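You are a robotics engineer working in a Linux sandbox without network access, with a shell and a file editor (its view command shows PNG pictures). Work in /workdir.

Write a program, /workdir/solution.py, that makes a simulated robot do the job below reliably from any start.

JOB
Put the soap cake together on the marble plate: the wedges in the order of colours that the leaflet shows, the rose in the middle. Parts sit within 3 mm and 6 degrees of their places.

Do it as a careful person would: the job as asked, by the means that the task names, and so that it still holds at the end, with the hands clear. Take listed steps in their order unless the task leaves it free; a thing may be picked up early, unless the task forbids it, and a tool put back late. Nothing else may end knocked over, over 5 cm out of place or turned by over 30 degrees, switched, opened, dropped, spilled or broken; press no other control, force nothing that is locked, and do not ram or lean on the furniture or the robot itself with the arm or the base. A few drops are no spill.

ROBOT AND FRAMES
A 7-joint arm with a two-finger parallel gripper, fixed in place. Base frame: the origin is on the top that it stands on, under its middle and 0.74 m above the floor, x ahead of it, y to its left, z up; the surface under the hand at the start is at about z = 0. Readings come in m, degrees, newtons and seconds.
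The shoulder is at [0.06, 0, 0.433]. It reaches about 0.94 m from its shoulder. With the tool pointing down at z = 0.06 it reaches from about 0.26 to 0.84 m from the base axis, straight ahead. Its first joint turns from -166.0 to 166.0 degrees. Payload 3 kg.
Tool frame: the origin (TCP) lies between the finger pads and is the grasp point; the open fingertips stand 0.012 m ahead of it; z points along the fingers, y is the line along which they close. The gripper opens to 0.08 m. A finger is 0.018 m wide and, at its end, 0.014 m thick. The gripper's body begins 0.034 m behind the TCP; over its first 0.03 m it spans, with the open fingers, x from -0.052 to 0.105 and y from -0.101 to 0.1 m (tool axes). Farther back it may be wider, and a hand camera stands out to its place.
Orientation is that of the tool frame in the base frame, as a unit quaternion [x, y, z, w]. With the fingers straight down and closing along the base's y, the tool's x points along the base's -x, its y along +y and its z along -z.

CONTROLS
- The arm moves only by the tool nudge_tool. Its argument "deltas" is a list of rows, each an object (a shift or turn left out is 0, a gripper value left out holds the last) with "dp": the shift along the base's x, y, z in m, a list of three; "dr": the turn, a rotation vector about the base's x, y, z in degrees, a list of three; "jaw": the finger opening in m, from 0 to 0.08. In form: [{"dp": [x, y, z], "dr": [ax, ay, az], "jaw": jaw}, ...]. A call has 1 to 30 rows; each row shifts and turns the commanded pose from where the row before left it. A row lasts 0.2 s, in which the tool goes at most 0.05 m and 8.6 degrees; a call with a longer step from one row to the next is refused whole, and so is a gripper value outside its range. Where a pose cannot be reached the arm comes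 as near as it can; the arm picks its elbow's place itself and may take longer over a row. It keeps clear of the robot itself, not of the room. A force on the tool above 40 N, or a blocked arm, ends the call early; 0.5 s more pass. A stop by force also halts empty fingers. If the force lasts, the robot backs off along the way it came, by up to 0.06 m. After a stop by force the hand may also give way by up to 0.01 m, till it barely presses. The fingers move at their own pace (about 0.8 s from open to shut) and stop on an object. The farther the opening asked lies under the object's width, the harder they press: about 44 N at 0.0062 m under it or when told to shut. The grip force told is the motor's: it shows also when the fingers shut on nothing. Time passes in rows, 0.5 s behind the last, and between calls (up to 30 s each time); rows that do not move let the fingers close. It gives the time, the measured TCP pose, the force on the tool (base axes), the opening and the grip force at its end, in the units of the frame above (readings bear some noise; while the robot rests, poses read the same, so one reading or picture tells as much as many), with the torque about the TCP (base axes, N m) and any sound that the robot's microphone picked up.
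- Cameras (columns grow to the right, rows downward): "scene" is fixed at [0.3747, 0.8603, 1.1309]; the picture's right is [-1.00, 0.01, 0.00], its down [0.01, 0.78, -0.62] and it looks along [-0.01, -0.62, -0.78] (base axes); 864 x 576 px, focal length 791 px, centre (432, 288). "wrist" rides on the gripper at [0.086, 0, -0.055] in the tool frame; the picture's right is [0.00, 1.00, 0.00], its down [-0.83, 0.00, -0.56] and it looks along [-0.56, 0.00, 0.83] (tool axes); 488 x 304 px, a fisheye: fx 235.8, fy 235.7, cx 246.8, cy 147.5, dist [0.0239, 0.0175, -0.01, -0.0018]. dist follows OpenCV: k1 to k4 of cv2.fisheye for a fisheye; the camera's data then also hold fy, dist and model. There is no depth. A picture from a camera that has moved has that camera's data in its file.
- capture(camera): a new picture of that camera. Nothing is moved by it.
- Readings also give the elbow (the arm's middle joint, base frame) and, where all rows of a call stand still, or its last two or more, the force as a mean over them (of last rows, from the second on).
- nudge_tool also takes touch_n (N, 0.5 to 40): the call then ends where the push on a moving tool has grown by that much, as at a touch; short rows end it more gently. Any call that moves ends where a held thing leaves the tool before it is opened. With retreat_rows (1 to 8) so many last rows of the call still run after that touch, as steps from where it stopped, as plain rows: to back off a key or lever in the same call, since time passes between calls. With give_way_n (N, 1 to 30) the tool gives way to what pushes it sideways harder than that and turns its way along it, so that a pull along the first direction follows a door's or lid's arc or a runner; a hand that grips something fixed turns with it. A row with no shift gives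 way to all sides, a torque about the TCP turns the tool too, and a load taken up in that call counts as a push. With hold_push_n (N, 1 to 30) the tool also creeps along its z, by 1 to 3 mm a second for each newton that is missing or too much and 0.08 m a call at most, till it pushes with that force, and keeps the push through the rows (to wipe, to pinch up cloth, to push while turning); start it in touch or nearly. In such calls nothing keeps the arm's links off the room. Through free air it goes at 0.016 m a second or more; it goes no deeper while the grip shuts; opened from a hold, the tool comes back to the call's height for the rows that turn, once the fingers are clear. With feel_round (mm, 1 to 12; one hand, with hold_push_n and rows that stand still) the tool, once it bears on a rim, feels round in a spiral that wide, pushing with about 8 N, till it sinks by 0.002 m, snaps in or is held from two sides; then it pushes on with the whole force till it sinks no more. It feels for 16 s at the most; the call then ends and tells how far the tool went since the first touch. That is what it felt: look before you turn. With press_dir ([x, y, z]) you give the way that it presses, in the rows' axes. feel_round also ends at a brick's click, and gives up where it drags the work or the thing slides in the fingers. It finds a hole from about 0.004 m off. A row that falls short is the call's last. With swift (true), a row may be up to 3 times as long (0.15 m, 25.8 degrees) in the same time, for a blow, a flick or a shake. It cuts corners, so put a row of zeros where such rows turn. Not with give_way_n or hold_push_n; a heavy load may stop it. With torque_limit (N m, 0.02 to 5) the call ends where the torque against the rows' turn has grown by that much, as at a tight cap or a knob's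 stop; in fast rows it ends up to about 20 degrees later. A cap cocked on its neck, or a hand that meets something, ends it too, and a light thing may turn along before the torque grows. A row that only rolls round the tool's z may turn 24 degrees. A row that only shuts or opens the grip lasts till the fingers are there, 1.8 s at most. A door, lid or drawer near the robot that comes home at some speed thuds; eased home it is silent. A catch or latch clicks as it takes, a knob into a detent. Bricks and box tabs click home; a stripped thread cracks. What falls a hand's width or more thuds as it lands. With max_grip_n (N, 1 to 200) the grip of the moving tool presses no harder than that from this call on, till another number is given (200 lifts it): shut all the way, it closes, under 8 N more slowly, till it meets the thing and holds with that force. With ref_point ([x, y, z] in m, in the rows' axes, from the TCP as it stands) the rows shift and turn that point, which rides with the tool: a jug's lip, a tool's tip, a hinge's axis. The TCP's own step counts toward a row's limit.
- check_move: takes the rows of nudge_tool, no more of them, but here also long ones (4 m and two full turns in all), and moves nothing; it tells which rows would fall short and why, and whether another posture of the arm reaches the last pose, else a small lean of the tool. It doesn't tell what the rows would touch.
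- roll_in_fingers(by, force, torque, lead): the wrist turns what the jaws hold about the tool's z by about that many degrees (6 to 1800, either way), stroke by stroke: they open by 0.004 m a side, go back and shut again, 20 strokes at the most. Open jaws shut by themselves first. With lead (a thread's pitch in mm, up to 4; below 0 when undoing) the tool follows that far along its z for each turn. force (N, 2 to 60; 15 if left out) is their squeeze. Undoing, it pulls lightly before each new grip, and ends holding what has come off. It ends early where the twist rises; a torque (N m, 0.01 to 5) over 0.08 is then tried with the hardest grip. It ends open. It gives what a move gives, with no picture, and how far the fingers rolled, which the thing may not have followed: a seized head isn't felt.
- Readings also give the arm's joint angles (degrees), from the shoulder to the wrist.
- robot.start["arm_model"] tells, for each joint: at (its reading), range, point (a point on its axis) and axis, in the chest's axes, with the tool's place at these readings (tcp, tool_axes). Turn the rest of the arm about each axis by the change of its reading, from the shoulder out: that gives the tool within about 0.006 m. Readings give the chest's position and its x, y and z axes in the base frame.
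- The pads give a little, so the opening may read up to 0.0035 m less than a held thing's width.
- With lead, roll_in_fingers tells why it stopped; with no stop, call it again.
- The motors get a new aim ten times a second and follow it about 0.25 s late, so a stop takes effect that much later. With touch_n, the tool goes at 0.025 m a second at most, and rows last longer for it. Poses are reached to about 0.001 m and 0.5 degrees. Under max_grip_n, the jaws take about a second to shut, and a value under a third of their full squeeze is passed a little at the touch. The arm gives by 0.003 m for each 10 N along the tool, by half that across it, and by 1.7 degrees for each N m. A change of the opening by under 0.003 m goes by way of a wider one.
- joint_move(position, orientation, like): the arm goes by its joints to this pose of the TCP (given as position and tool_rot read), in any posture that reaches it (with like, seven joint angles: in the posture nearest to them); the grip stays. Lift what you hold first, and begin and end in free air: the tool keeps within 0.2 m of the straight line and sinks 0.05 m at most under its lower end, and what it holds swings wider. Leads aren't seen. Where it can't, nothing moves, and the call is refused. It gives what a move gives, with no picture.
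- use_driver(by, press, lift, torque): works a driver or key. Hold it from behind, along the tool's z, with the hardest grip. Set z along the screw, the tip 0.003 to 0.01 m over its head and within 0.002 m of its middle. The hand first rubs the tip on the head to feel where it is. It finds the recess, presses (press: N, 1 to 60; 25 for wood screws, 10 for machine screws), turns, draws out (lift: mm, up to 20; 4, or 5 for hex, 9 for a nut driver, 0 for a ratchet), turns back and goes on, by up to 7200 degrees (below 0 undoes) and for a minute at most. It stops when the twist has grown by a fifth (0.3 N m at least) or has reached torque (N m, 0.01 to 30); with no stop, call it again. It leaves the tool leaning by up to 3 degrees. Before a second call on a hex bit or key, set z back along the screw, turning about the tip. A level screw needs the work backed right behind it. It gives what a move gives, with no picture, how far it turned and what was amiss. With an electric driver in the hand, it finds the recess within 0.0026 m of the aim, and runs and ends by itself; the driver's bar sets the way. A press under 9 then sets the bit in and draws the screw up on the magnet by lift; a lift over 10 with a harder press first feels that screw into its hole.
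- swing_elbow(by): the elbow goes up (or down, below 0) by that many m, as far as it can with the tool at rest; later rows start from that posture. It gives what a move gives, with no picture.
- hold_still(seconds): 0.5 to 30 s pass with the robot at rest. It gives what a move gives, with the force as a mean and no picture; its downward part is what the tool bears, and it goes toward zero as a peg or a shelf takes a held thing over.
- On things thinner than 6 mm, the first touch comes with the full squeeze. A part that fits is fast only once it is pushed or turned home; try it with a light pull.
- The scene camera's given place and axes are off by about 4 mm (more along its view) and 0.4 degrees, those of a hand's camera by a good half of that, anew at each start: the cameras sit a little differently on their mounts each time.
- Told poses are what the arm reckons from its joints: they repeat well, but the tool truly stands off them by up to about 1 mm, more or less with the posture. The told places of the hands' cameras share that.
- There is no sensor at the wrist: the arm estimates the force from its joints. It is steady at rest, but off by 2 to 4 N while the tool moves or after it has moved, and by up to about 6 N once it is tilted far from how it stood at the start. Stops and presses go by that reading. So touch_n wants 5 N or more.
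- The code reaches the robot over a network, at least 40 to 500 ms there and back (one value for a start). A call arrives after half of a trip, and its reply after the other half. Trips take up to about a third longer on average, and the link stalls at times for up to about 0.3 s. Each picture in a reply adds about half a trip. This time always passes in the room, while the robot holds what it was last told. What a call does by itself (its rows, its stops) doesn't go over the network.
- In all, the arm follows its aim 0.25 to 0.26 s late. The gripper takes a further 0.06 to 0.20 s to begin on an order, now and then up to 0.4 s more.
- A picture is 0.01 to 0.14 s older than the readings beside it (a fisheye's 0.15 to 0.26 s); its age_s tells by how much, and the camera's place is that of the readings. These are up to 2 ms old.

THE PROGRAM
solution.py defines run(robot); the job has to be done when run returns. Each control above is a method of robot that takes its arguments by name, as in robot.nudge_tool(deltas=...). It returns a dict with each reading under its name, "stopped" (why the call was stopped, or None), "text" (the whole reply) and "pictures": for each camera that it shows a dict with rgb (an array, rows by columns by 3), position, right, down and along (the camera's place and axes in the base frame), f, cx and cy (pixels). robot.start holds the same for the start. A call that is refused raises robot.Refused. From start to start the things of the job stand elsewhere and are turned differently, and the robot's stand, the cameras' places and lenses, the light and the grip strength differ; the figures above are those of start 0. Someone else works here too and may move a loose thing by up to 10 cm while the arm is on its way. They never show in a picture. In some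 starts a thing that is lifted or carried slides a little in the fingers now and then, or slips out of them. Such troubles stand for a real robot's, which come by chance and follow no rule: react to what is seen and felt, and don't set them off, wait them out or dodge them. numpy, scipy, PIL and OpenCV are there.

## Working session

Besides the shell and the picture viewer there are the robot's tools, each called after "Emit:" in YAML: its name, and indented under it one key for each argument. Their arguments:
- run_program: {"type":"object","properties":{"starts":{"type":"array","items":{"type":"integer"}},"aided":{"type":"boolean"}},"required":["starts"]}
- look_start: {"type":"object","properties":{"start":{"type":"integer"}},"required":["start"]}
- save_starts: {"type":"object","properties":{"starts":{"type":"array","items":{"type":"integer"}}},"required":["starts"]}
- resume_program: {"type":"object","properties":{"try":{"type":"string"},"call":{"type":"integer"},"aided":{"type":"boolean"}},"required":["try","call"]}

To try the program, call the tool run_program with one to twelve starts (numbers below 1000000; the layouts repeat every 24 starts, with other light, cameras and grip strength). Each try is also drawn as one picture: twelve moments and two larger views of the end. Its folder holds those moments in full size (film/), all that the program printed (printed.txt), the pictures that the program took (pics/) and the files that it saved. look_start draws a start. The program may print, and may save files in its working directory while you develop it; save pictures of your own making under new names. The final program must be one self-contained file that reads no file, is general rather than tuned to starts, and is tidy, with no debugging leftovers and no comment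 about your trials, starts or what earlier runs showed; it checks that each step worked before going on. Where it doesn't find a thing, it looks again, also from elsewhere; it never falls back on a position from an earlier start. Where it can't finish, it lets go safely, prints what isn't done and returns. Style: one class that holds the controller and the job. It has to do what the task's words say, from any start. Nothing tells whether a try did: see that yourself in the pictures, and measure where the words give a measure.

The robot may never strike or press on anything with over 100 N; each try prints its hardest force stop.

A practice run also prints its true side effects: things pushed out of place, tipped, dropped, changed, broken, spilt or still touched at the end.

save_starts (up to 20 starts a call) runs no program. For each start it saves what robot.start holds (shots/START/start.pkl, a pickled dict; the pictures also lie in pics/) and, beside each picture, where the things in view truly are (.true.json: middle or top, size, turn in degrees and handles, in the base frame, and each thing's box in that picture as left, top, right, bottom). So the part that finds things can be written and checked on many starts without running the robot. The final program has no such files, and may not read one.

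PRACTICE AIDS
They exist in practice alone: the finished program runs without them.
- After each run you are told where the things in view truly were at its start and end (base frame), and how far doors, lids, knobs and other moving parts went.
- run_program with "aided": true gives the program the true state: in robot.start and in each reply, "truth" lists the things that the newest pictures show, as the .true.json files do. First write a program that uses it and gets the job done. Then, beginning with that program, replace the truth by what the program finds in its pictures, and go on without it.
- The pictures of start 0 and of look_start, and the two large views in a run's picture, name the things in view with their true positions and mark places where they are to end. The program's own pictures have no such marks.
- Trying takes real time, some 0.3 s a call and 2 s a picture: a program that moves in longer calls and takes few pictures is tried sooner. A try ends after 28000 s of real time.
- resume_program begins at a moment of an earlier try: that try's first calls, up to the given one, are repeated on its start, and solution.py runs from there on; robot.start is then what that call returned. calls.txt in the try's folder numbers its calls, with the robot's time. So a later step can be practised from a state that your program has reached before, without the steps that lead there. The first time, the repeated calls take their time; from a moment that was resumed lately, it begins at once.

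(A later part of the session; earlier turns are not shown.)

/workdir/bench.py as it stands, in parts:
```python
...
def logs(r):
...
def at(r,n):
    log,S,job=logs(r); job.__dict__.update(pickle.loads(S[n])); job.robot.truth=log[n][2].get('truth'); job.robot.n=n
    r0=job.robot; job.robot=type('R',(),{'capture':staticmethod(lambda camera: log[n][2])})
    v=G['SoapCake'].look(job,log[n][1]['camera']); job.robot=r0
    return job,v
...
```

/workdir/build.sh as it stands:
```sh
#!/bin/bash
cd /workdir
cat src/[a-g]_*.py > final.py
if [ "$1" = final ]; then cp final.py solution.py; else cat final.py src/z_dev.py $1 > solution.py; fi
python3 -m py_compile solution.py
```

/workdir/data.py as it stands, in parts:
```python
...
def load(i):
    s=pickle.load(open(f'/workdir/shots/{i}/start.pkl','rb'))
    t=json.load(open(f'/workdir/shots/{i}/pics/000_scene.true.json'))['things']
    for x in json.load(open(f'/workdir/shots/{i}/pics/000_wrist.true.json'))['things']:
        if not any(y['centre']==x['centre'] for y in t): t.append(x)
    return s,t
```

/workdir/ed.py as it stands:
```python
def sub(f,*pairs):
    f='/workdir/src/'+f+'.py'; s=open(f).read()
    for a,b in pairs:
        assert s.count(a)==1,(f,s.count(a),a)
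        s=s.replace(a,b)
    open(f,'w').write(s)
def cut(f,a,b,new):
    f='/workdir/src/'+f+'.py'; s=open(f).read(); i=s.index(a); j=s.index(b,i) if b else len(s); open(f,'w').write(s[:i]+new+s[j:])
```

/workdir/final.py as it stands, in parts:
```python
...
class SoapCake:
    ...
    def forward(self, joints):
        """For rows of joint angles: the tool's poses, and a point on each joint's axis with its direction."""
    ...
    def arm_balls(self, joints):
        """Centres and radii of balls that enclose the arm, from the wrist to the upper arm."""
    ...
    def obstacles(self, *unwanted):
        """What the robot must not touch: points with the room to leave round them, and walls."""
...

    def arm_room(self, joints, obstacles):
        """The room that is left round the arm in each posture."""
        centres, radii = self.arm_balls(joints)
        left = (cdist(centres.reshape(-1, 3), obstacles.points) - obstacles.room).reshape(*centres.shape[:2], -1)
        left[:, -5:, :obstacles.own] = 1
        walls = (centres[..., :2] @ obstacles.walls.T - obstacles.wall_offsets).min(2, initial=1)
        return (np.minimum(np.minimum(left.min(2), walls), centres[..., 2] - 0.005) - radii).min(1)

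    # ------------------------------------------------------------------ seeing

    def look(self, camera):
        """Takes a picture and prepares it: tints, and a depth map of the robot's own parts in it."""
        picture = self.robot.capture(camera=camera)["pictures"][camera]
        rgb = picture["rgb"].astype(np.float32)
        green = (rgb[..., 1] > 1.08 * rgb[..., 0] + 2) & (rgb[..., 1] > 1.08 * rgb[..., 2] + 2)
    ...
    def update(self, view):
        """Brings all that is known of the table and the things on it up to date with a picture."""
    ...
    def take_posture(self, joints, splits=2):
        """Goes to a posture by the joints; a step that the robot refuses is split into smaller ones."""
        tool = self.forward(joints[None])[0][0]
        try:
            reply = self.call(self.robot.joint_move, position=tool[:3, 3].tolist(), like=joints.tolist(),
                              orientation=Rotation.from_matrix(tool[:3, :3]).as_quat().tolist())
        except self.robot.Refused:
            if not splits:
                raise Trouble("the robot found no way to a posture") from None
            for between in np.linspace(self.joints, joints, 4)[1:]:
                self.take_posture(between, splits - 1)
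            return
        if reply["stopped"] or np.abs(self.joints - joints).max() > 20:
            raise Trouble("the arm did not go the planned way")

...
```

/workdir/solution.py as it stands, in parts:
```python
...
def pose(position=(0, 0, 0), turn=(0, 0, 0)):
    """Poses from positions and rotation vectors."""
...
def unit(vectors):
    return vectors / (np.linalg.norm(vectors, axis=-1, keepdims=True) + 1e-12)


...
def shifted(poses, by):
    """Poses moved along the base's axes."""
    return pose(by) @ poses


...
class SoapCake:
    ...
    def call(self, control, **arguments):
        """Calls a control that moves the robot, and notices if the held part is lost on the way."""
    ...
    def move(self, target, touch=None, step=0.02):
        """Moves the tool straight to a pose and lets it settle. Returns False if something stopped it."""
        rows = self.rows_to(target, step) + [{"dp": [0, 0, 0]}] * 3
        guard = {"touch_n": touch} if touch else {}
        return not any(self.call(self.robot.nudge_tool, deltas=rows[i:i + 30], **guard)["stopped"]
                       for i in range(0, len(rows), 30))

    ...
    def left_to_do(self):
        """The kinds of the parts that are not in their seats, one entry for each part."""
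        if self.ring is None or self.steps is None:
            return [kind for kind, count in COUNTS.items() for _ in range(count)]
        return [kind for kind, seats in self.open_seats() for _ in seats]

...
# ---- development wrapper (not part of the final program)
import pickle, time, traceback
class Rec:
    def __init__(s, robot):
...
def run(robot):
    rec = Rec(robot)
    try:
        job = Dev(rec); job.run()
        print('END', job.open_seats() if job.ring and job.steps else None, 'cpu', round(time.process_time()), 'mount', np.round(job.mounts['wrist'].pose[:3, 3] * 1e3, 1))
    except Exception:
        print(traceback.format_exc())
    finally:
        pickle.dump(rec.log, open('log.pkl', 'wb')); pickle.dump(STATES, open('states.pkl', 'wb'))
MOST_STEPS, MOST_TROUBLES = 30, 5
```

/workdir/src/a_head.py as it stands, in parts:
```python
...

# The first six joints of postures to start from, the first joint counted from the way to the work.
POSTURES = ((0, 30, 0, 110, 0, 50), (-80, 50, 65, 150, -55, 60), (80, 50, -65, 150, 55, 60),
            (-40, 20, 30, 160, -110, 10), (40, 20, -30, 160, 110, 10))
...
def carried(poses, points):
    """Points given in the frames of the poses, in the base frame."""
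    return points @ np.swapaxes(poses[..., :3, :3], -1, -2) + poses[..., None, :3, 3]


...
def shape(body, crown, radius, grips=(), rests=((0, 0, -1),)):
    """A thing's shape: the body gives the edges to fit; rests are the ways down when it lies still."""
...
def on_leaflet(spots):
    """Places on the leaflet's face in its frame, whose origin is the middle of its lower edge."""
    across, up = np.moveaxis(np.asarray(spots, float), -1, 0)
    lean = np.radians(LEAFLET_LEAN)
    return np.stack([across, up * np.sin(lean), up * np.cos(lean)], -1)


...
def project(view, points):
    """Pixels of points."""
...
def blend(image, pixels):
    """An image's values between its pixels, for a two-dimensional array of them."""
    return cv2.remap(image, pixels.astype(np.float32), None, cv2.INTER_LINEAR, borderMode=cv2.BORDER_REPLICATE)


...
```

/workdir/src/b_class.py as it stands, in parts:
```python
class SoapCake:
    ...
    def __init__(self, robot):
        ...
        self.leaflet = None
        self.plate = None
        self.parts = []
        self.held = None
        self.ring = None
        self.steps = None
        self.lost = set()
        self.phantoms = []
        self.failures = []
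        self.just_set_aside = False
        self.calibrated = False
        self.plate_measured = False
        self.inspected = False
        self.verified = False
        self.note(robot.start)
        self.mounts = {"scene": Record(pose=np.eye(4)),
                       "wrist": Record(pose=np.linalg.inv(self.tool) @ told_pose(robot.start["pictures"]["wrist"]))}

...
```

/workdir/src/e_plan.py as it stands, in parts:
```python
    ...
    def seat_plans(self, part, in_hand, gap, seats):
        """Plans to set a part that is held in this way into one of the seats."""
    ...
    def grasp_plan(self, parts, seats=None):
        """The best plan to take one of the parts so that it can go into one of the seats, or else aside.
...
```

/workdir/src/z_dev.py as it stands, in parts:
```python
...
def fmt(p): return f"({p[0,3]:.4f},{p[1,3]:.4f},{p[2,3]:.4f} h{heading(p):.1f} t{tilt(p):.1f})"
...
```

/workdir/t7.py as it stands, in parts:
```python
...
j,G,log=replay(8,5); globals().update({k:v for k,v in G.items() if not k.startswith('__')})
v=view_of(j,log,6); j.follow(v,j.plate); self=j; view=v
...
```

```bash
cd /workdir && cat > t25.py <<'E'
import pickle,glob,numpy as np
ok=[];low=[]
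for f in sorted(glob.glob('runs/*/log.pkl')):
    try: log=pickle.load(open(f,'rb'))
    except Exception as e: continue
    q=None
    for i,(n,k,r) in enumerate(log):
        if isinstance(r,str):
            if n=='joint_move' and 'start6' not in f or i in (120,130): print(f[5:-8],i,np.round(q).astype(int),'->',np.round(k.get('like',[0])).astype(int),np.round(k['position'],3),r[:60])
            continue
        if 'joint angles' in r:
            q=np.array(r['joint angles'])
            if n=='joint_move': ok.append(q)
            elif n=='nudge_tool': low.append(q)
    del log
ok=np.array(ok);low=np.array(low); np.savez('qs.npz',ok=ok,low=low); print(len(ok),len(low))
for lo in range(-210,120,15):
    a=ok[(ok[:,6]>=lo)&(ok[:,6]<lo+15)]; b=low[(low[:,6]>=lo)&(low[:,6]<lo+15)]
    print(lo,len(a),np.sort(a[:,5])[:4].round().tolist(),len(b),np.sort(b[:,5])[:3].round().tolist())
E
python3 t25.py
```

```text
Traceback (most recent call last):
  File "/workdir/t25.py", line 7, in <module>
    for i,(n,k,r) in enumerate(log):
          ^^^^^^^
ValueError: too many values to unpack (expected 3)
```

```bash
cd /workdir && sed -i 's/    q=None/    q=None\n    if not isinstance(log,list) or len(log[0])!=3: continue/' t25.py && python3 t25.py
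```

```text
010_start2 53 [  21   -6  -16  168 -104   20  -47] -> [ 53 -28 -54 169 -97  34 -59] [0.41  0.036 0.265] it found no way there; nothing moved
012_start2 52 [  20   -6  -16  168 -103   19  -48] -> [ 53 -27 -55 169 -97  34 -59] [0.403 0.037 0.259] it found no way there; nothing moved
014_start0 150 [ -99   26   19  144 -113  -12 -171] -> [-136   32   48  142  -61    7 -177] [ 0.205 -0.468  0.187] it found no way there; nothing moved
016_start3 79 [-104   16   40  146  102   -7   35] -> [-76  20  23 137  48  10 -24] [ 0.372 -0.431  0.2  ] it found no way there; nothing moved
016_start5 207 [ -49   13   72  162  140  -19 -118] -> [-21  18  51 152  90  -5 -61] [0.426 0.141 0.174] it found no way there; nothing moved
017_start0 126 [ -46   12  -25  154 -157  -26    8] -> [ -53   17  -18  145 -102   -7  -49] [ 0.277 -0.353  0.172] it found no way there; nothing moved
017_start0 130 [-52  17 -19 146 -99  -7 -52] -> [ -63   22   -8  137  -48   13 -104] [ 0.243 -0.478  0.165] it found no way there; nothing moved
017_start6 120 [ 20  14  49 158 -38  18  -9] -> [-17  12  78 170 -60  14 -10] [0.119 0.282 0.17 ] it found no way there; nothing moved
017_start6 130 [  0  13  65 165 -48  16 -11] -> [ -2  13  67 165 -49  15 -11] [0.127 0.314 0.169] it found no way there; nothing moved
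865 2668
-210 3 [-20.0, 45.0, 46.0] 9 [-30.0, -21.0, -20.0]
-195 28 [11.0, 11.0, 16.0, 18.0] 86 [-29.0, 8.0, 8.0]
-180 59 [-29.0, -17.0, -12.0, 3.0] 158 [-14.0, -14.0, -13.0]
-165 35 [-16.0, -4.0, 1.0, 1.0] 183 [-12.0, -12.0, -12.0]
-150 24 [-14.0, -3.0, -0.0, 2.0] 90 [-18.0, -18.0, -18.0]
-135 36 [-10.0, -10.0, 6.0, 6.0] 174 [-17.0, -17.0, -13.0]
-120 24 [-19.0, -16.0, -13.0, -9.0] 61 [-23.0, -23.0, -16.0]
-105 49 [-14.0, -11.0, -10.0, -10.0] 46 [-17.0, -17.0, -17.0]
-90 66 [-10.0, -1.0, 2.0, 3.0] 105 [-10.0, -9.0, -3.0]
-75 39 [-5.0, -0.0, 0.0, 5.0] 124 [-4.0, -4.0, -2.0]
-60 36 [-18.0, -14.0, -7.0, -1.0] 122 [-22.0, -18.0, -17.0]
-45 58 [-12.0, -11.0, -6.0, -4.0] 201 [-28.0, -28.0, -26.0]
-30 59 [-13.0, -8.0, -2.0, -1.0] 168 [-9.0, -9.0, -7.0]
-15 92 [-20.0, -7.0, -0.0, 0.0] 227 [-18.0, -9.0, -9.0]
0 64 [-26.0, -24.0, -17.0, -16.0] 150 [-26.0, -25.0, -24.0]
15 51 [-6.0, -3.0, 2.0, 3.0] 167 [-32.0, -31.0, -19.0]
30 23 [-7.0, 1.0, 5.0, 7.0] 125 [-18.0, -18.0, -18.0]
45 22 [-2.0, 2.0, 8.0, 9.0] 101 [-6.0, -6.0, -6.0]
60 18 [-6.0, -3.0, 1.0, 7.0] 69 [-14.0, -14.0, -8.0]
75 32 [-22.0, -0.0, 1.0, 3.0] 103 [-22.0, -22.0, -18.0]
90 37 [-21.0, -18.0, 0.0, 1.0] 175 [-18.0, -18.0, -15.0]
105 10 [-13.0, 14.0, 28.0, 33.0] 24 [-14.0, -14.0, -13.0]
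```

```bash
cd /workdir && cat > t26.py <<'E'
from bench import *
log,S,job=logs('017_start6'); job.__dict__.update(pickle.loads(S[127]))
d=np.load('qs.npz'); 
bad=np.array([[-2,13,67,165.3,-49,15,-11],[0,13,65,165,-48,16,-11],[-17,12,78,170,-60,14,-10],[53,-28,-54,169,-97,34,-59],[21,-6,-16,168,-104,20,-47]],float)
def room(q,side=0.07):
    c,r=job.arm_balls(q); _,p,a=job.forward(q)
    out=[]
    for s in (-side,0,side):
        out.append((np.linalg.norm(c[:,:12]-(job.shoulder+s*a[:,1])[:,None],axis=2)-r[:12]))
    return np.stack(out,1)
np.set_printoptions(linewidth=200,suppress=True)
R=room(bad)
for q,r in zip(bad,R): print(q,r.min(2).round(3),r.argmin(2))
for name in ('ok','low'):
    q=d[name]; R=room(q).min(2)
    for k in range(3):
        i=np.argsort(R[:,k])[:4]; print(name,k,R[i,k].round(3),q[i[0]].round(),q[i[3]].round())
E
python3 t26.py
```

```text
Traceback (most recent call last):
  File "/workdir/t26.py", line 13, in <module>
    for q,r in zip(bad,R): print(q,r.min(2).round(3),r.argmin(2))
                                   ~~~~~^^^
numpy.exceptions.AxisError: axis 2 is out of bounds for array of dimension 2
```

```bash
cd /workdir && sed -i 's/r.min(2).round(3),r.argmin(2)/r.min(1).round(3),r.argmin(1)/' t26.py && python3 t26.py
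```

```text
[ -2.   13.   67.  165.3 -49.   15.  -11. ] [0.21  0.144 0.076] [8 7 7]
[  0.  13.  65. 165. -48.  16. -11.] [0.212 0.146 0.079] [8 8 7]
[-17.  12.  78. 170. -60.  14. -10.] [0.179 0.109 0.039] [7 7 7]
[ 53. -28. -54. 169. -97.  34. -59.] [0.051 0.102 0.164] [7 7 7]
[  21.   -6.  -16.  168. -104.   20.  -47.] [0.098 0.11  0.147] [7 7 7]
ok 0 [0.071 0.089 0.097 0.098] [  84.    7.  -71.  168. -146.  -12.  -36.] [  21.   -6.  -16.  168. -104.   20.  -47.]
ok 1 [0.108 0.109 0.112 0.115] [  20.   -6.  -16.  168. -103.   19.  -48.] [ -10.   15.   20.  168. -113.    5.  -32.]
ok 2 [0.08  0.092 0.098 0.099] [ -0.  13.  65. 165. -48.  16. -11.] [ -13.   14.   15.  170. -131.    5.  -63.]
low 0 [0.111 0.113 0.116 0.116] [  -5.   11.    0.  169. -112.    0.  -77.] [  -6.   11.    1.  169. -115.    0.  -74.]
low 1 [0.107 0.112 0.112 0.112] [  -5.   11.    0.  169. -112.    0.  -77.] [  -8.   15.   18.  168. -107.    5.  -37.]
low 2 [0.097 0.098 0.098 0.099] [ -14.   14.   16.  170. -129.    5.  -64.] [ -13.   14.   15.  170. -131.    5.  -63.]
```

```bash
cd /workdir && cat > /tmp/p.py <<'E'
from ed import *
cut('c_kin','    def arm_room(',None,'''    def arm_room(self, joints, obstacles):
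        """The room that is left round the arm in each posture; postures that the robot refused have none."""
        centres, radii = self.arm_balls(joints)
        left = (cdist(centres.reshape(-1, 3), obstacles.points) - obstacles.room).reshape(*centres.shape[:2], -1)
        left[:, -5:, :obstacles.own] = 1
        walls = (centres[..., :2] @ obstacles.walls.T - obstacles.wall_offsets).min(2, initial=1)
        left = np.minimum(np.minimum(left.min(2), walls), centres[..., 2] - 0.005)
        across = self.forward(joints)[2][:, 1:2]
        for side in (-SHOULDER_SIDE, SHOULDER_SIDE):
            away = np.linalg.norm(centres[:, :-5] - self.shoulder - side * across, axis=-1)
            left[:, :-5] = np.minimum(left[:, :-5], away - SHOULDER_RADIUS)
        refused = cdist(joints, self.refused, "chebyshev").min(1, initial=180)
        return np.minimum((left - radii).min(1), 0.002 * (refused - 10))
''')
sub('a_head',("\n# The first six joints","SHOULDER_SIDE = 0.07\nSHOULDER_RADIUS = 0.085\n\n# The first six joints"))
sub('b_class',("        self.failures = []\n","        self.failures = []\n        self.refused = np.zeros((0, 7))\n"))
sub('f_move',("""            if not splits:
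""","""            if not splits:
                self.refused = np.vstack([self.refused, joints])
"""))
E
PYTHONPATH=/workdir python3 /tmp/p.py; ./build.sh; cat > t27.py <<'E'
from bench import *
import time
log,S,job=logs('017_start6'); job.__dict__.update(pickle.loads(S[112])); part=[p for p in job.parts if p.kind=='purple' and p.seat is None][0]
t=time.time(); job.just_set_aside=True
plan=job.grasp_plan([part],[7]); print(time.time()-t, plan and (plan.gap,plan.joints.round()))
in_hand=np.linalg.inv(plan.tool)@part.pose
for p in job.seat_plans(part,in_hand,0.025,[7]): print(p.joints.round(), job.arm_room(p.joints[None],job.obstacles()))
d=np.load('qs.npz'); ob=job.obstacles(); ob.points=ob.points[:ob.own]; ob.room=ob.room[:ob.own]; ob.walls=ob.walls[:0]; ob.wall_offsets=ob.wall_offsets[:0]
for k in ('ok','low'): print(k,np.sort(job.arm_room(d[k],ob))[:8].round(3))
E
python3 t27.py
```

```text
1.03505539894104 (np.float64(0.0299488887394336), array([ 86.,  25.,   1., 132.,  -1.,  22., -48.]))
[ 55.  19.  30. 145. 153. -20. 115.] [0.11463034]
ok [-0.014 -0.005  0.004  0.007  0.012  0.013  0.013  0.014]
low [0.012 0.013 0.013 0.014 0.014 0.015 0.017 0.019]
```

View /workdir/runs/017_start6/film.png

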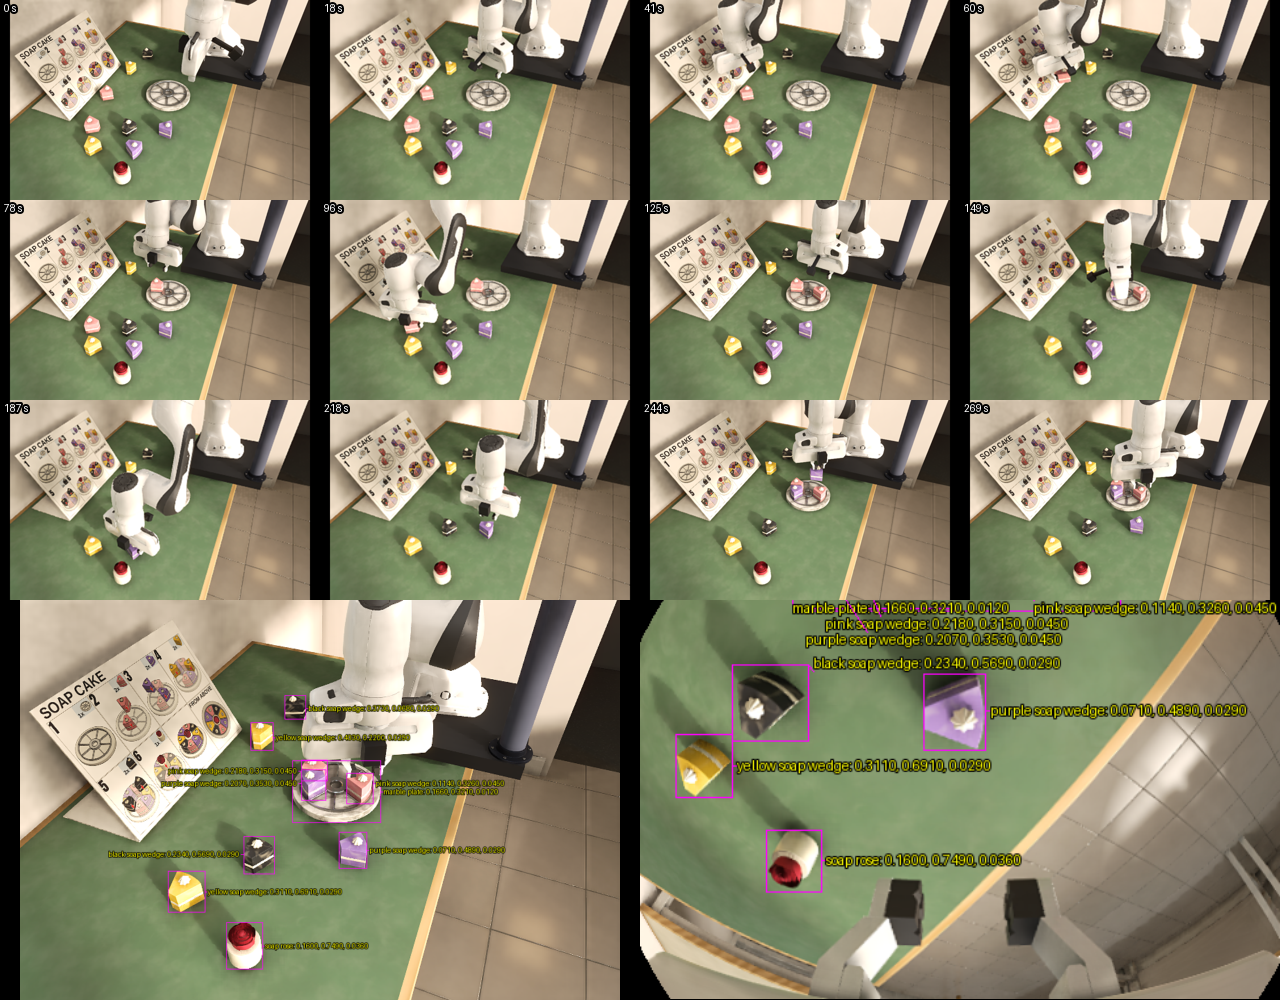

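```bash
cd /workdir && cat > /tmp/p.py <<'E'
from ed import *
sub('z_dev',("import pickle, time, traceback\n","""import pickle, time, traceback, builtins
TRACE = []
def print(*a):
    line = ' '.join(str(x) for x in a); TRACE.append(line)
    if not line.startswith(('  ', 'PICK', 'REL', 'PLATE')): builtins.print(line[:400] if 'Traceback' not in line else line[-700:])
"""),
("pickle.dump(rec.log, open('log.pkl', 'wb'));","open('trace.txt', 'w').write('\\n'.join(TRACE) + '\\n'); pickle.dump(rec.log, open('log.pkl', 'wb'));"))
sub('z_dev',("def print(*a):\n    line = ' '.join(str(x) for x in a); TRACE.append(line)\n    if not line","def print(*a):\n    line = ' '.join(str(x) for x in a); TRACE.append(line)\n    if not LIVE: builtins.print(line)\n    elif not line"),
("TRACE = []\n","TRACE = []; LIVE = []\n"),("    rec = Rec(robot)\n","    rec = Rec(robot); LIVE.append(1)\n"))
E
PYTHONPATH=/workdir python3 /tmp/p.py
cat > drop.py <<'E'

# ---- dev only: forced drops
Dev0 = Dev
class Dev(Dev0):
    done = ()
    def let_fall(s, why):
        print(f"FORCED [{s.robot.n}] {why} {s.held.kind}")
        s.robot.nudge_tool(deltas=[{'jaw': 0.08}]); s.robot.hold_still(seconds=1.0)
    def notice(s):
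        s.call(s.robot.nudge_tool, deltas=[{'jaw': 0.0}], max_grip_n=15)
    def due(s, when):
        n = 9 - len(s.left_to_do()); d = SCHEDULE.get(n)
        if d and d[0] == when and n not in s.done:
            s.done += (n,); return d
    def pick(s, plan):
        super().pick(plan)
        if plan.for_seat and (d := s.due('tip')):
            back = s.tool; spot = s.shoulder[:2] + unit(s.tool[:2, 3] - s.shoulder[:2]) * np.clip(np.linalg.norm(s.tool[:2, 3] - s.shoulder[:2]), .4, .65)
            to = s.tool @ pose(turn=d[1]); to[2, 3] += 0.02
            s.move(to); s.let_fall(d); s.move(back); s.notice()
    def insert(s, plan):
        if d := s.due('over'):
            s.move(shifted(plan.hover, s.plate.pose[:3, :3] @ s.seats[plan.seat][:3, :3] @ d[1])); s.let_fall(d); s.notice()
        super().insert(plan)
    def step(s):
        if s.ring and s.steps and 9 - len(s.left_to_do()) >= STOP_AT: raise SystemError('enough')
        super().step()
E
cat > sched.py <<'E'
SCHEDULE = {0: ('tip', (0, 55, 0)), 1: ('tip', (50, 0, 0)), 2: ('over', (-0.02, 0.02, 0)), 3: ('over', (0.02, 0.03, 0))}
STOP_AT = 4
E
mv sched.py drops1.py; ./build.sh "drop.py drops1.py"; tail -5 solution.py
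```

```text
    def step(s):
        if s.ring and s.steps and 9 - len(s.left_to_do()) >= STOP_AT: raise SystemError('enough')
        super().step()
SCHEDULE = {0: ('tip', (0, 55, 0)), 1: ('tip', (50, 0, 0)), 2: ('over', (-0.02, 0.02, 0)), 3: ('over', (0.02, 0.03, 0))}
STOP_AT = 4
```

Emit:
run_program:
  starts: [28,34]
  aided: true

```text
start 28: the program ran to its end; ended at 723 s after 438 calls; force stops 0; side effects: none; picture: runs/018_start28/film.png
truly, at the start (base frame, m): marble plate middle [0.247, 0.45, 0.012], turned -88.0 degrees; pink soap wedge middle [0.255, 0.064, 0.029], turned -85.0 degrees; purple soap wedge middle [0.094, 0.707, 0.029], turned 162.0 degrees; yellow soap wedge middle [0.254, 0.155, 0.029], turned -137.0 degrees; black soap wedge middle [0.196, 0.605, 0.029], turned 71.0 degrees; pink soap wedge middle [0.2, 0.759, 0.029], turned -135.0 degrees; purple soap wedge middle [0.287, 0.248, 0.029], turned 26.0 degrees; yellow soap wedge middle [0.092, 0.578, 0.029], turned -161.0 degrees; black soap wedge middle [0.179, 0.283, 0.029], turned -53.0 degrees; soap rose middle [0.366, 0.719, 0.036], turned -111.0 degrees; soap cake leaflet middle [0.527, 0.45, 0.133], turned -90.0 degrees
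truly, at the end (base frame, m): marble plate middle [0.247, 0.45, 0.012], turned -88.0 degrees; pink soap wedge middle [0.255, 0.064, 0.029], turned -85.0 degrees; purple soap wedge middle [0.094, 0.707, 0.029], turned 162.0 degrees; yellow soap wedge middle [0.254, 0.155, 0.029], turned -137.0 degrees; black soap wedge middle [0.196, 0.605, 0.029], turned 71.0 degrees; pink soap wedge middle [0.2, 0.759, 0.029], turned -135.0 degrees; purple soap wedge middle [0.287, 0.248, 0.029], turned 26.0 degrees; yellow soap wedge middle [0.092, 0.578, 0.029], turned -161.0 degrees; black soap wedge middle [0.179, 0.283, 0.029], turned -53.0 degrees; soap rose middle [0.366, 0.719, 0.036], turned -111.0 degrees
Not done: these parts are not in their places: pink, pink, purple, purple, yellow, yellow, black, black, rose.
END None cpu 115 mount [ 86.3  -0.9 -54.7]

start 34: the program ran to its end; ended at 561 s after 299 calls; force stops 0; side effects: none; picture: runs/018_start34/film.png
truly, at the start (base frame, m): marble plate middle [0.506, -0.04, 0.012], turned 34.0 degrees; pink soap wedge middle [0.719, -0.239, 0.029], turned -113.0 degrees; purple soap wedge middle [0.34, 0.253, 0.029], turned 107.0 degrees; yellow soap wedge middle [0.522, -0.301, 0.029], turned 1.0 degrees; black soap wedge middle [0.33, 0.025, 0.029], turned -164.0 degrees; pink soap wedge middle [0.217, 0.087, 0.029], turned -142.0 degrees; purple soap wedge middle [0.616, -0.338, 0.029], turned 75.0 degrees; yellow soap wedge middle [0.314, 0.158, 0.029], turned 160.0 degrees; black soap wedge middle [0.793, -0.319, 0.029], turned -163.0 degrees; soap rose middle [0.355, -0.183, 0.036], turned -178.0 degrees; soap cake leaflet middle [0.739, 0.052, 0.133], turned -47.0 degrees
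truly, at the end (base frame, m): marble plate middle [0.506, -0.04, 0.012], turned 34.0 degrees; pink soap wedge middle [0.463, -0.071, 0.045], turned -146.0 degrees; purple soap wedge middle [0.497, -0.092, 0.045], turned -101.0 degrees; yellow soap wedge middle [0.522, -0.301, 0.029], turned 1.0 degrees; black soap wedge middle [0.33, 0.025, 0.029], turned -164.0 degrees; pink soap wedge middle [0.548, -0.01, 0.045], turned 35.0 degrees; purple soap wedge middle [0.515, 0.011, 0.045], turned 80.0 degrees; yellow soap wedge middle [0.314, 0.158, 0.029], turned 160.0 degrees; black soap wedge middle [0.793, -0.319, 0.029], turned -163.0 degrees; soap rose middle [0.355, -0.183, 0.036], turned -178.0 degrees; soap cake leaflet middle [0.739, 0.052, 0.133], turned -47.0 degrees
FORCED [30] ('tip', (0, 55, 0)) pink
Looking again: the part slipped out of the fingers.
Looking again: the part slipped out of the fingers.
FORCED [141] ('tip', (50, 0, 0)) pink
Looking again: the part slipped out of the fingers.
FORCED [185] ('over', (-0.02, 0.02, 0)) purple
Looking again: the part slipped out of the fingers.
Looking again: the part slipped out of the fingers.
FORCED [255] ('over', (0.02, 0.03, 0)) purple
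Looking again: the part slipped out of the fingers.
Traceback (most recent call last):
  File "solution.py", line 1691, in run
    job = Dev(rec); job.run()
                    ~~~~~~~^^
  File "solution.py", line 1600, in run
    self.step()
    ~~~~~~~~~^^
  File "solution.py", line 1723, in step
    if s.ring and s.steps and 9 - len(s.left_to_do()) >= STOP_AT: raise SystemError('enough')
                                                                  ^^^^^^^^^^^^^^^^^^^^^^^^^^^
SystemError: enough
```

```bash
cd /workdir && head -20 runs/018_start28/trace.txt | cut -c1-200; cut -c1-190 runs/018_start34/trace.txt | head -70; ls runs/018_start28/pics | head
```

```text
   [2] scene 2.6s +yellow +pink +yellow +purple +rose +purple +pink +black +black
Not done: these parts are not in their places: pink, pink, purple, purple, yellow, yellow, black, black, rose.
END None cpu 115 mount [ 86.3  -0.9 -54.7]
   [2] scene 2.9s +pink +yellow +yellow +rose +pink +purple +purple +black +black
PLATE [17] (0.5052,-0.0406,-0.0000 h-55.9 t0.1) err[-0.8, -0.6, -0.0] 0.1d T0 leaflet True (array([ 0.5, -0.5,  4.3]), 0.2)
   [21] wrist 2.8s -pink(0.7198,-0.2235,0.0001 h-112.4 t0.1) +pink(0.7187,-0.2399,-0.0001 h-112.9 t0.0)
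PICK [21] pink (0.7187,-0.2399,-0.0001 h-112.9 t0.0) err[-0.3, -0.9, -0.1] 0.1d T0 tilt 0 seat=True open 0.060 q=[-23, 50, 5, 89, -6, 41, 7]
   gap 0.0478 in hand[0.3, -0.0, 31.7]
FORCED [30] ('tip', (0, 55, 0)) pink
Looking again: the part slipped out of the fingers.
   [35] scene 2.3s +pink(0.6939,-0.2122,0.0175 h-136.1 t90.0)
PICK [42] pink (0.6933,-0.2115,0.0174 h-136.6 t90.0) err[-0.6, -0.5, -0.6] -0.6d T90 tilt 50 seat=False open 0.030 q=[45, 66, -47, 134, 12, -28, -118]
   gap 0.0161 in hand[34.3, -7.2, 49.9]
   [56] wrist 1.1s held[18.1, -7.5, 57.8] t18.2 q[0.36 0.38 0.31 0.75 0.72 0.66] err[0.3, 0.3, 0.2] -0.5d T21
   [62] wrist 1.1s held[18.1, -7.5, 57.8] t18.2 q[0.92 0.9 ] err[0.5, -0.2, 0.1] 0.0d T0
REL [64] pink (0.3698,0.4005,-0.0001 h-179.8 t0.1) F=[-0.8, -0.9, 4.1] clock 126.1
PICK [71] pink (0.3690,0.3998,-0.0000 h179.8 t0.1) err[0.1, -0.2, -0.0] -0.2d T0 tilt 0 seat=True open 0.060 q=[53, 28, -1, 134, 1, 18, -38]
   gap 0.0478 in hand[-0.7, 0.0, 31.8]
   [84] wrist 0.3s held[-0.7, 0.0, 31.8] t0.2 q[0.99 0.96] err[-1.0, 0.4, -0.3] 0.2d T0
   in 6 off [-0.3 -0.8  0.2]
REL [87] pink (0.4620,-0.0707,0.0160 h-145.8 t0.2) F=[-1.2, -0.7, 1.1] clock 165.6
   seat pink 6 [0.91 0.63] err[-0.7, 1.5, -0.1] 0.1d T0
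PICK [96] pink (0.2164,0.0870,0.0001 h-142.4 t0.0) err[-0.7, 0.0, 0.1] -0.4d T0 tilt 0 seat=False open 0.062 q=[-16, 14, 17, 170, -131, 5, -64]
   [104] stopped: stopped in row 8: the held thing left the tool; the commanded pose is now the measured one F=[0.1, 0.0, 0.2]
Looking again: the part slipped out of the fingers.
   [105] scene 3.3s +pink(0.2063,0.0760,-0.0001 h-141.1 t0.0)
PICK [109] pink (0.2056,0.0789,0.0001 h-142.2 t0.0) err[-0.4, 0.8, 0.1] -0.2d T0 tilt 0 seat=False open 0.068 q=[-14, 14, 16, 170, -134, 5, -31]
   gap 0.0559 in hand[-8.5, -3.5, 31.8]
   [123] wrist 0.6s held[-8.5, -3.5, 31.8] t0.2 q[0.9  0.88] err[-0.8, 0.2, -0.0] 0.3d T0
REL [125] pink (0.1610,0.4899,0.0000 h-150.3 t0.2) F=[-0.2, -0.8, 0.8] clock 232.4
PICK [132] pink (0.1616,0.4898,-0.0001 h-150.4 t0.0) err[0.6, -0.2, -0.1] -0.4d T0 tilt 0 seat=True open 0.060 q=[77, 28, 1, 135, -1, 17, -41]
   gap 0.0478 in hand[0.5, 0.0, 32.1]
FORCED [141] ('tip', (50, 0, 0)) pink
Looking again: the part slipped out of the fingers.
   [146] scene 1.6s +pink(0.1616,0.4924,-0.0000 h-149.0 t0.0)
PICK [147] pink (0.1640,0.4910,0.0000 h-149.5 t0.0) err[0.0, 0.0, 0.0] -0.5d T0 tilt 0 seat=True open 0.060 q=[56, 30, 18, 134, -27, 19, -22]
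   gap 0.0478 in hand[-0.2, 0.0, 32.4]
   [161] wrist 1.2s held[-0.4, -0.0, 32.0] t0.2 q[0.84 0.89] err[-0.0, -1.2, 0.5] -0.8d T0
   in 2 off [ 0.7 -0.   0.4]
REL [166] pink (0.5485,-0.0115,0.0163 h34.2 t0.1) F=[-0.3, -1.1, 1.0] clock 306.1
   seat pink 2 [0.95 0.63] err[0.2, -0.7, -0.2] -0.9d T0
PICK [173] purple (0.6160,-0.3388,-0.0002 h74.4 t0.1) err[-0.1, -0.8, -0.2] -0.6d T0 tilt 0 seat=True open 0.060 q=[-26, 44, -5, 102, 6, 35, -19]
   gap 0.0478 in hand[0.0, 0.0, 32.6]
   [184] wrist 1.2s held[0.1, 0.0, 32.0] t0.4 q[0.89 0.9 ] err[0.3, -0.5, 0.4] 0.0d T0
FORCED [185] ('over', (-0.02, 0.02, 0)) purple
Looking again: the part slipped out of the fingers.
   [189] scene 3.7s +purple(0.4867,0.0018,0.0182 h75.5 t13.5)
PICK [190] purple (0.4886,-0.0062,0.0226 h75.1 t13.0) err[0.1, -0.8, -1.1] 0.1d T14 tilt 4 seat=False open 0.060 q=[6, 19, -5, 149, 6, 12, 6]
   gap 0.0478 in hand[-6.1, 0.0, 31.8]
   [201] wrist 0.7s held[-6.1, 0.1, 31.4] t11.6 q[0.86 1.  ] err[0.1, -0.6, 0.1] -0.2d T0
REL [203] purple (0.4011,0.3706,0.0004 h59.9 t0.2) F=[-0.5, -0.6, 4.2] clock 375.6
PICK [210] purple (0.4006,0.3702,-0.0003 h59.8 t0.1) err[-0.5, -0.8, -0.3] -0.2d T0 tilt 0 seat=True open 0.060 q=[49, 28, -2, 134, 2, 18, 76]
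   [217] stopped: stopped in row 8: the held thing left the tool; the commanded pose is now the measured one F=[-0.3, -0.4, 0.0]
Looking again: the part slipped out of the fingers.
   [218] scene 1.7s +purple(0.4003,0.3728,-0.0000 h59.6 t0.0)
PICK [219] purple (0.4020,0.3699,-0.0001 h58.6 t0.1) err[0.0, -1.1, -0.1] -0.4d T0 tilt 0 seat=True open 0.060 q=[50, 28, -2, 135, 3, 18, 75]
   gap 0.0478 in hand[0.0, 0.0, 31.5]
   [232] wrist 0.9s held[-0.3, 0.0, 31.3] t0.7 q[0.87 0.89] err[0.6, -0.3, 0.6] -0.2d T0
   in 3 off [0.3 0.4 0.5]
REL [235] purple (0.5154,0.0107,0.0163 h79.3 t0.2) F=[-0.9, -1.2, 1.7] clock 432.3
   seat purple 3 [0.96 0.68] err[0.0, -0.8, -0.3] -0.9d T0
PICK [242] purple (0.3401,0.2522,-0.0002 h106.6 t0.0) err[0.0, -0.8, -0.2] -0.4d T0 tilt 0 seat=True open 0.060 q=[37, 18, 3, 158, -8, 5, 31]
   gap 0.0478 in hand[-0.3, 0.0, 31.8]
   [254] wrist 1.2s held[-0.3, 0.0, 31.8] t0.3 q[0.89 0.88] err[-1.2, -0.0, -0.4] 0.2d T0
FORCED [255] ('over', (0.02, 0.03, 0)) purple
Looking again: the part slipped out of the fingers.
   [259] scene 7.0s +purple(0.5230,-0.1152,0.0198 h-104.3 t3.0)
PICK [260] purple (0.5208,-0.1166,0.0213 h-101.4 t0.2) err[-1.3, 0.5, -0.7] -0.4d T0 tilt 0 seat=False open 0.060 q=[-20, 23, 5, 140, -5, 17, -179]
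   gap 0.0478 in hand[0.0, 0.0, 31.3]
   [271] wrist 3.0s held[0.0, 0.0, 31.3] t0.3 q[0.95 0.95] err[-0.9, 0.6, -0.2] 0.0d T0
REL [273] purple (0.3992,-0.3505,-0.0003 h-120.0 t0.2) F=[-1.4, -1.0, 2.3] clock 514.8
PICK [280] purple (0.3996,-0.3504,-0.0003 h-120.2 t0.0) err[-0.4, 0.6, -0.3] -0.2d T0 tilt 0 seat=True open 0.060 q=[-55, 27, 7, 137, -11, 16, -187]
   gap 0.0478 in hand[-0.8, 0.0, 32.5]
000_scene.json
000_scene.png
000_wrist.json
000_wrist.png
002_scene.json
002_scene.png
009_scene.json
009_scene.png
015_scene.json
015_scene.png
```

View /workdir/runs/018_start28/film.png

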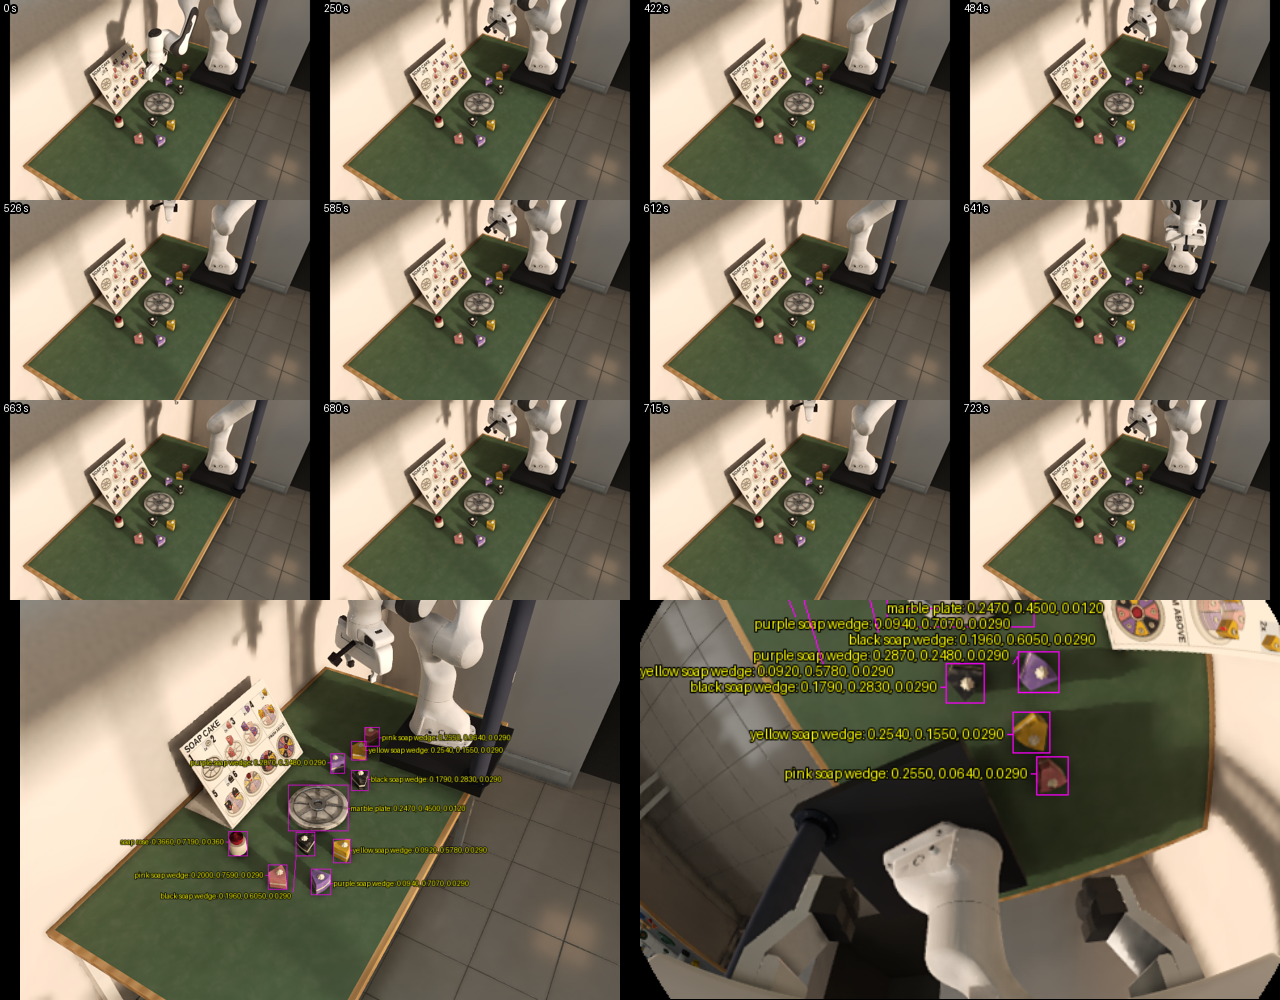

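```bash
cd /workdir && cat > t28.py <<'E'
from bench import *
r='018_start28'; job,v=at(r,9)
print(job.ring,job.steps,fmt(job.leaflet.pose))
def rect(job,v,s=2000):
    u,w=np.meshgrid(np.arange(-0.21,0.21,1/s),np.arange(0.30,0,-1/s))
    px=project(v,carried(job.leaflet.pose,on_leaflet(np.dstack([u,w]).reshape(-1,2)))).reshape(*u.shape,2)
    im=blend(v.rgb,px); cols={'table':(0,140,0),'white':(255,255,255),'black':(0,0,0),'pink':(255,150,170),'purple':(140,60,220),'yellow':(255,220,0),'rose':(255,0,0)}
    t=sum(blend(v.maps[k],px)[...,None]*np.array(c) for k,c in cols.items())
    return np.hstack([im,t]).clip(0,255).astype(np.uint8)
cv2.imwrite('v/a.png',rect(job,v)[...,::-1]); print(job.table_colour)
E
python3 t28.py; ls shots | tr '\n' ' '
```

```text
0 1 10 11 2 24 25 26 27 28 29 3 30 31 32 33 34 35 4 48 49 5 50 51 52 53 54 55 56 57 58 59 6 7 72 73 74 75 76 77 78 79 8 80 81 82 83 9 Traceback (most recent call last):
  File "/workdir/t28.py", line 2, in <module>
    r='018_start28'; job,v=at(r,9)
                           ~~^^^^^
  File "/workdir/bench.py", line 21, in at
    log,S,job=logs(r); job.__dict__.update(pickle.loads(S[n])); job.robot.truth=log[n][2].get('truth'); job.robot.n=n
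                                                        ~^^^
KeyError: 9
```

View /workdir/v/a.png

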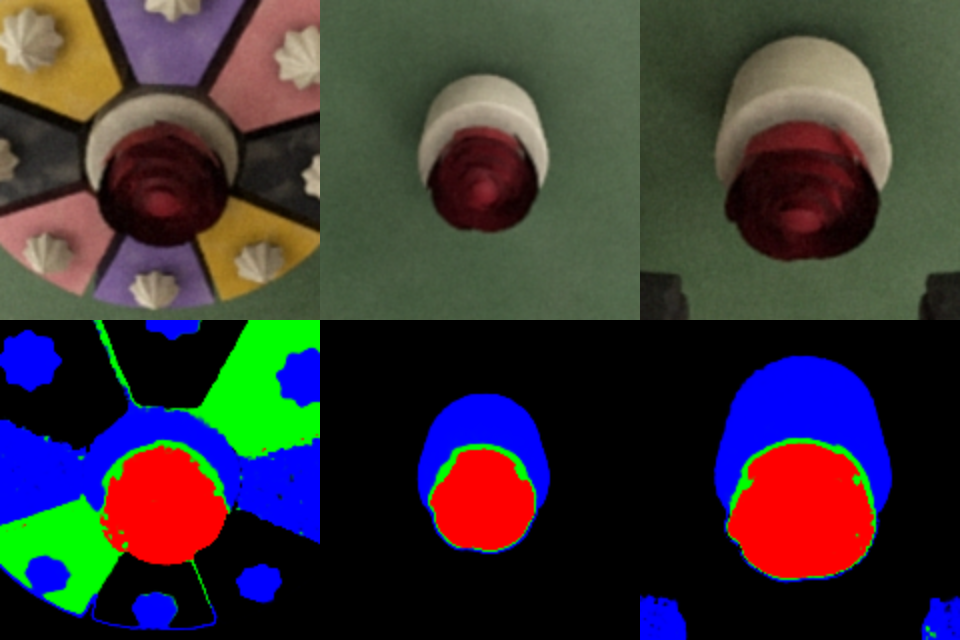

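```bash
cd /workdir && sed -i "s/job,v=at(r,9)/job,v=at(r,caps(r,'scene')[2])/" t28.py && python3 t28.py
```

```text
None ['pink', 'purple', 'yellow', 'black'] (0.4242,0.4457,0.0123 h-90.4 t0.9)
{'scene': array([81., 96., 64.], dtype=float32)}
```

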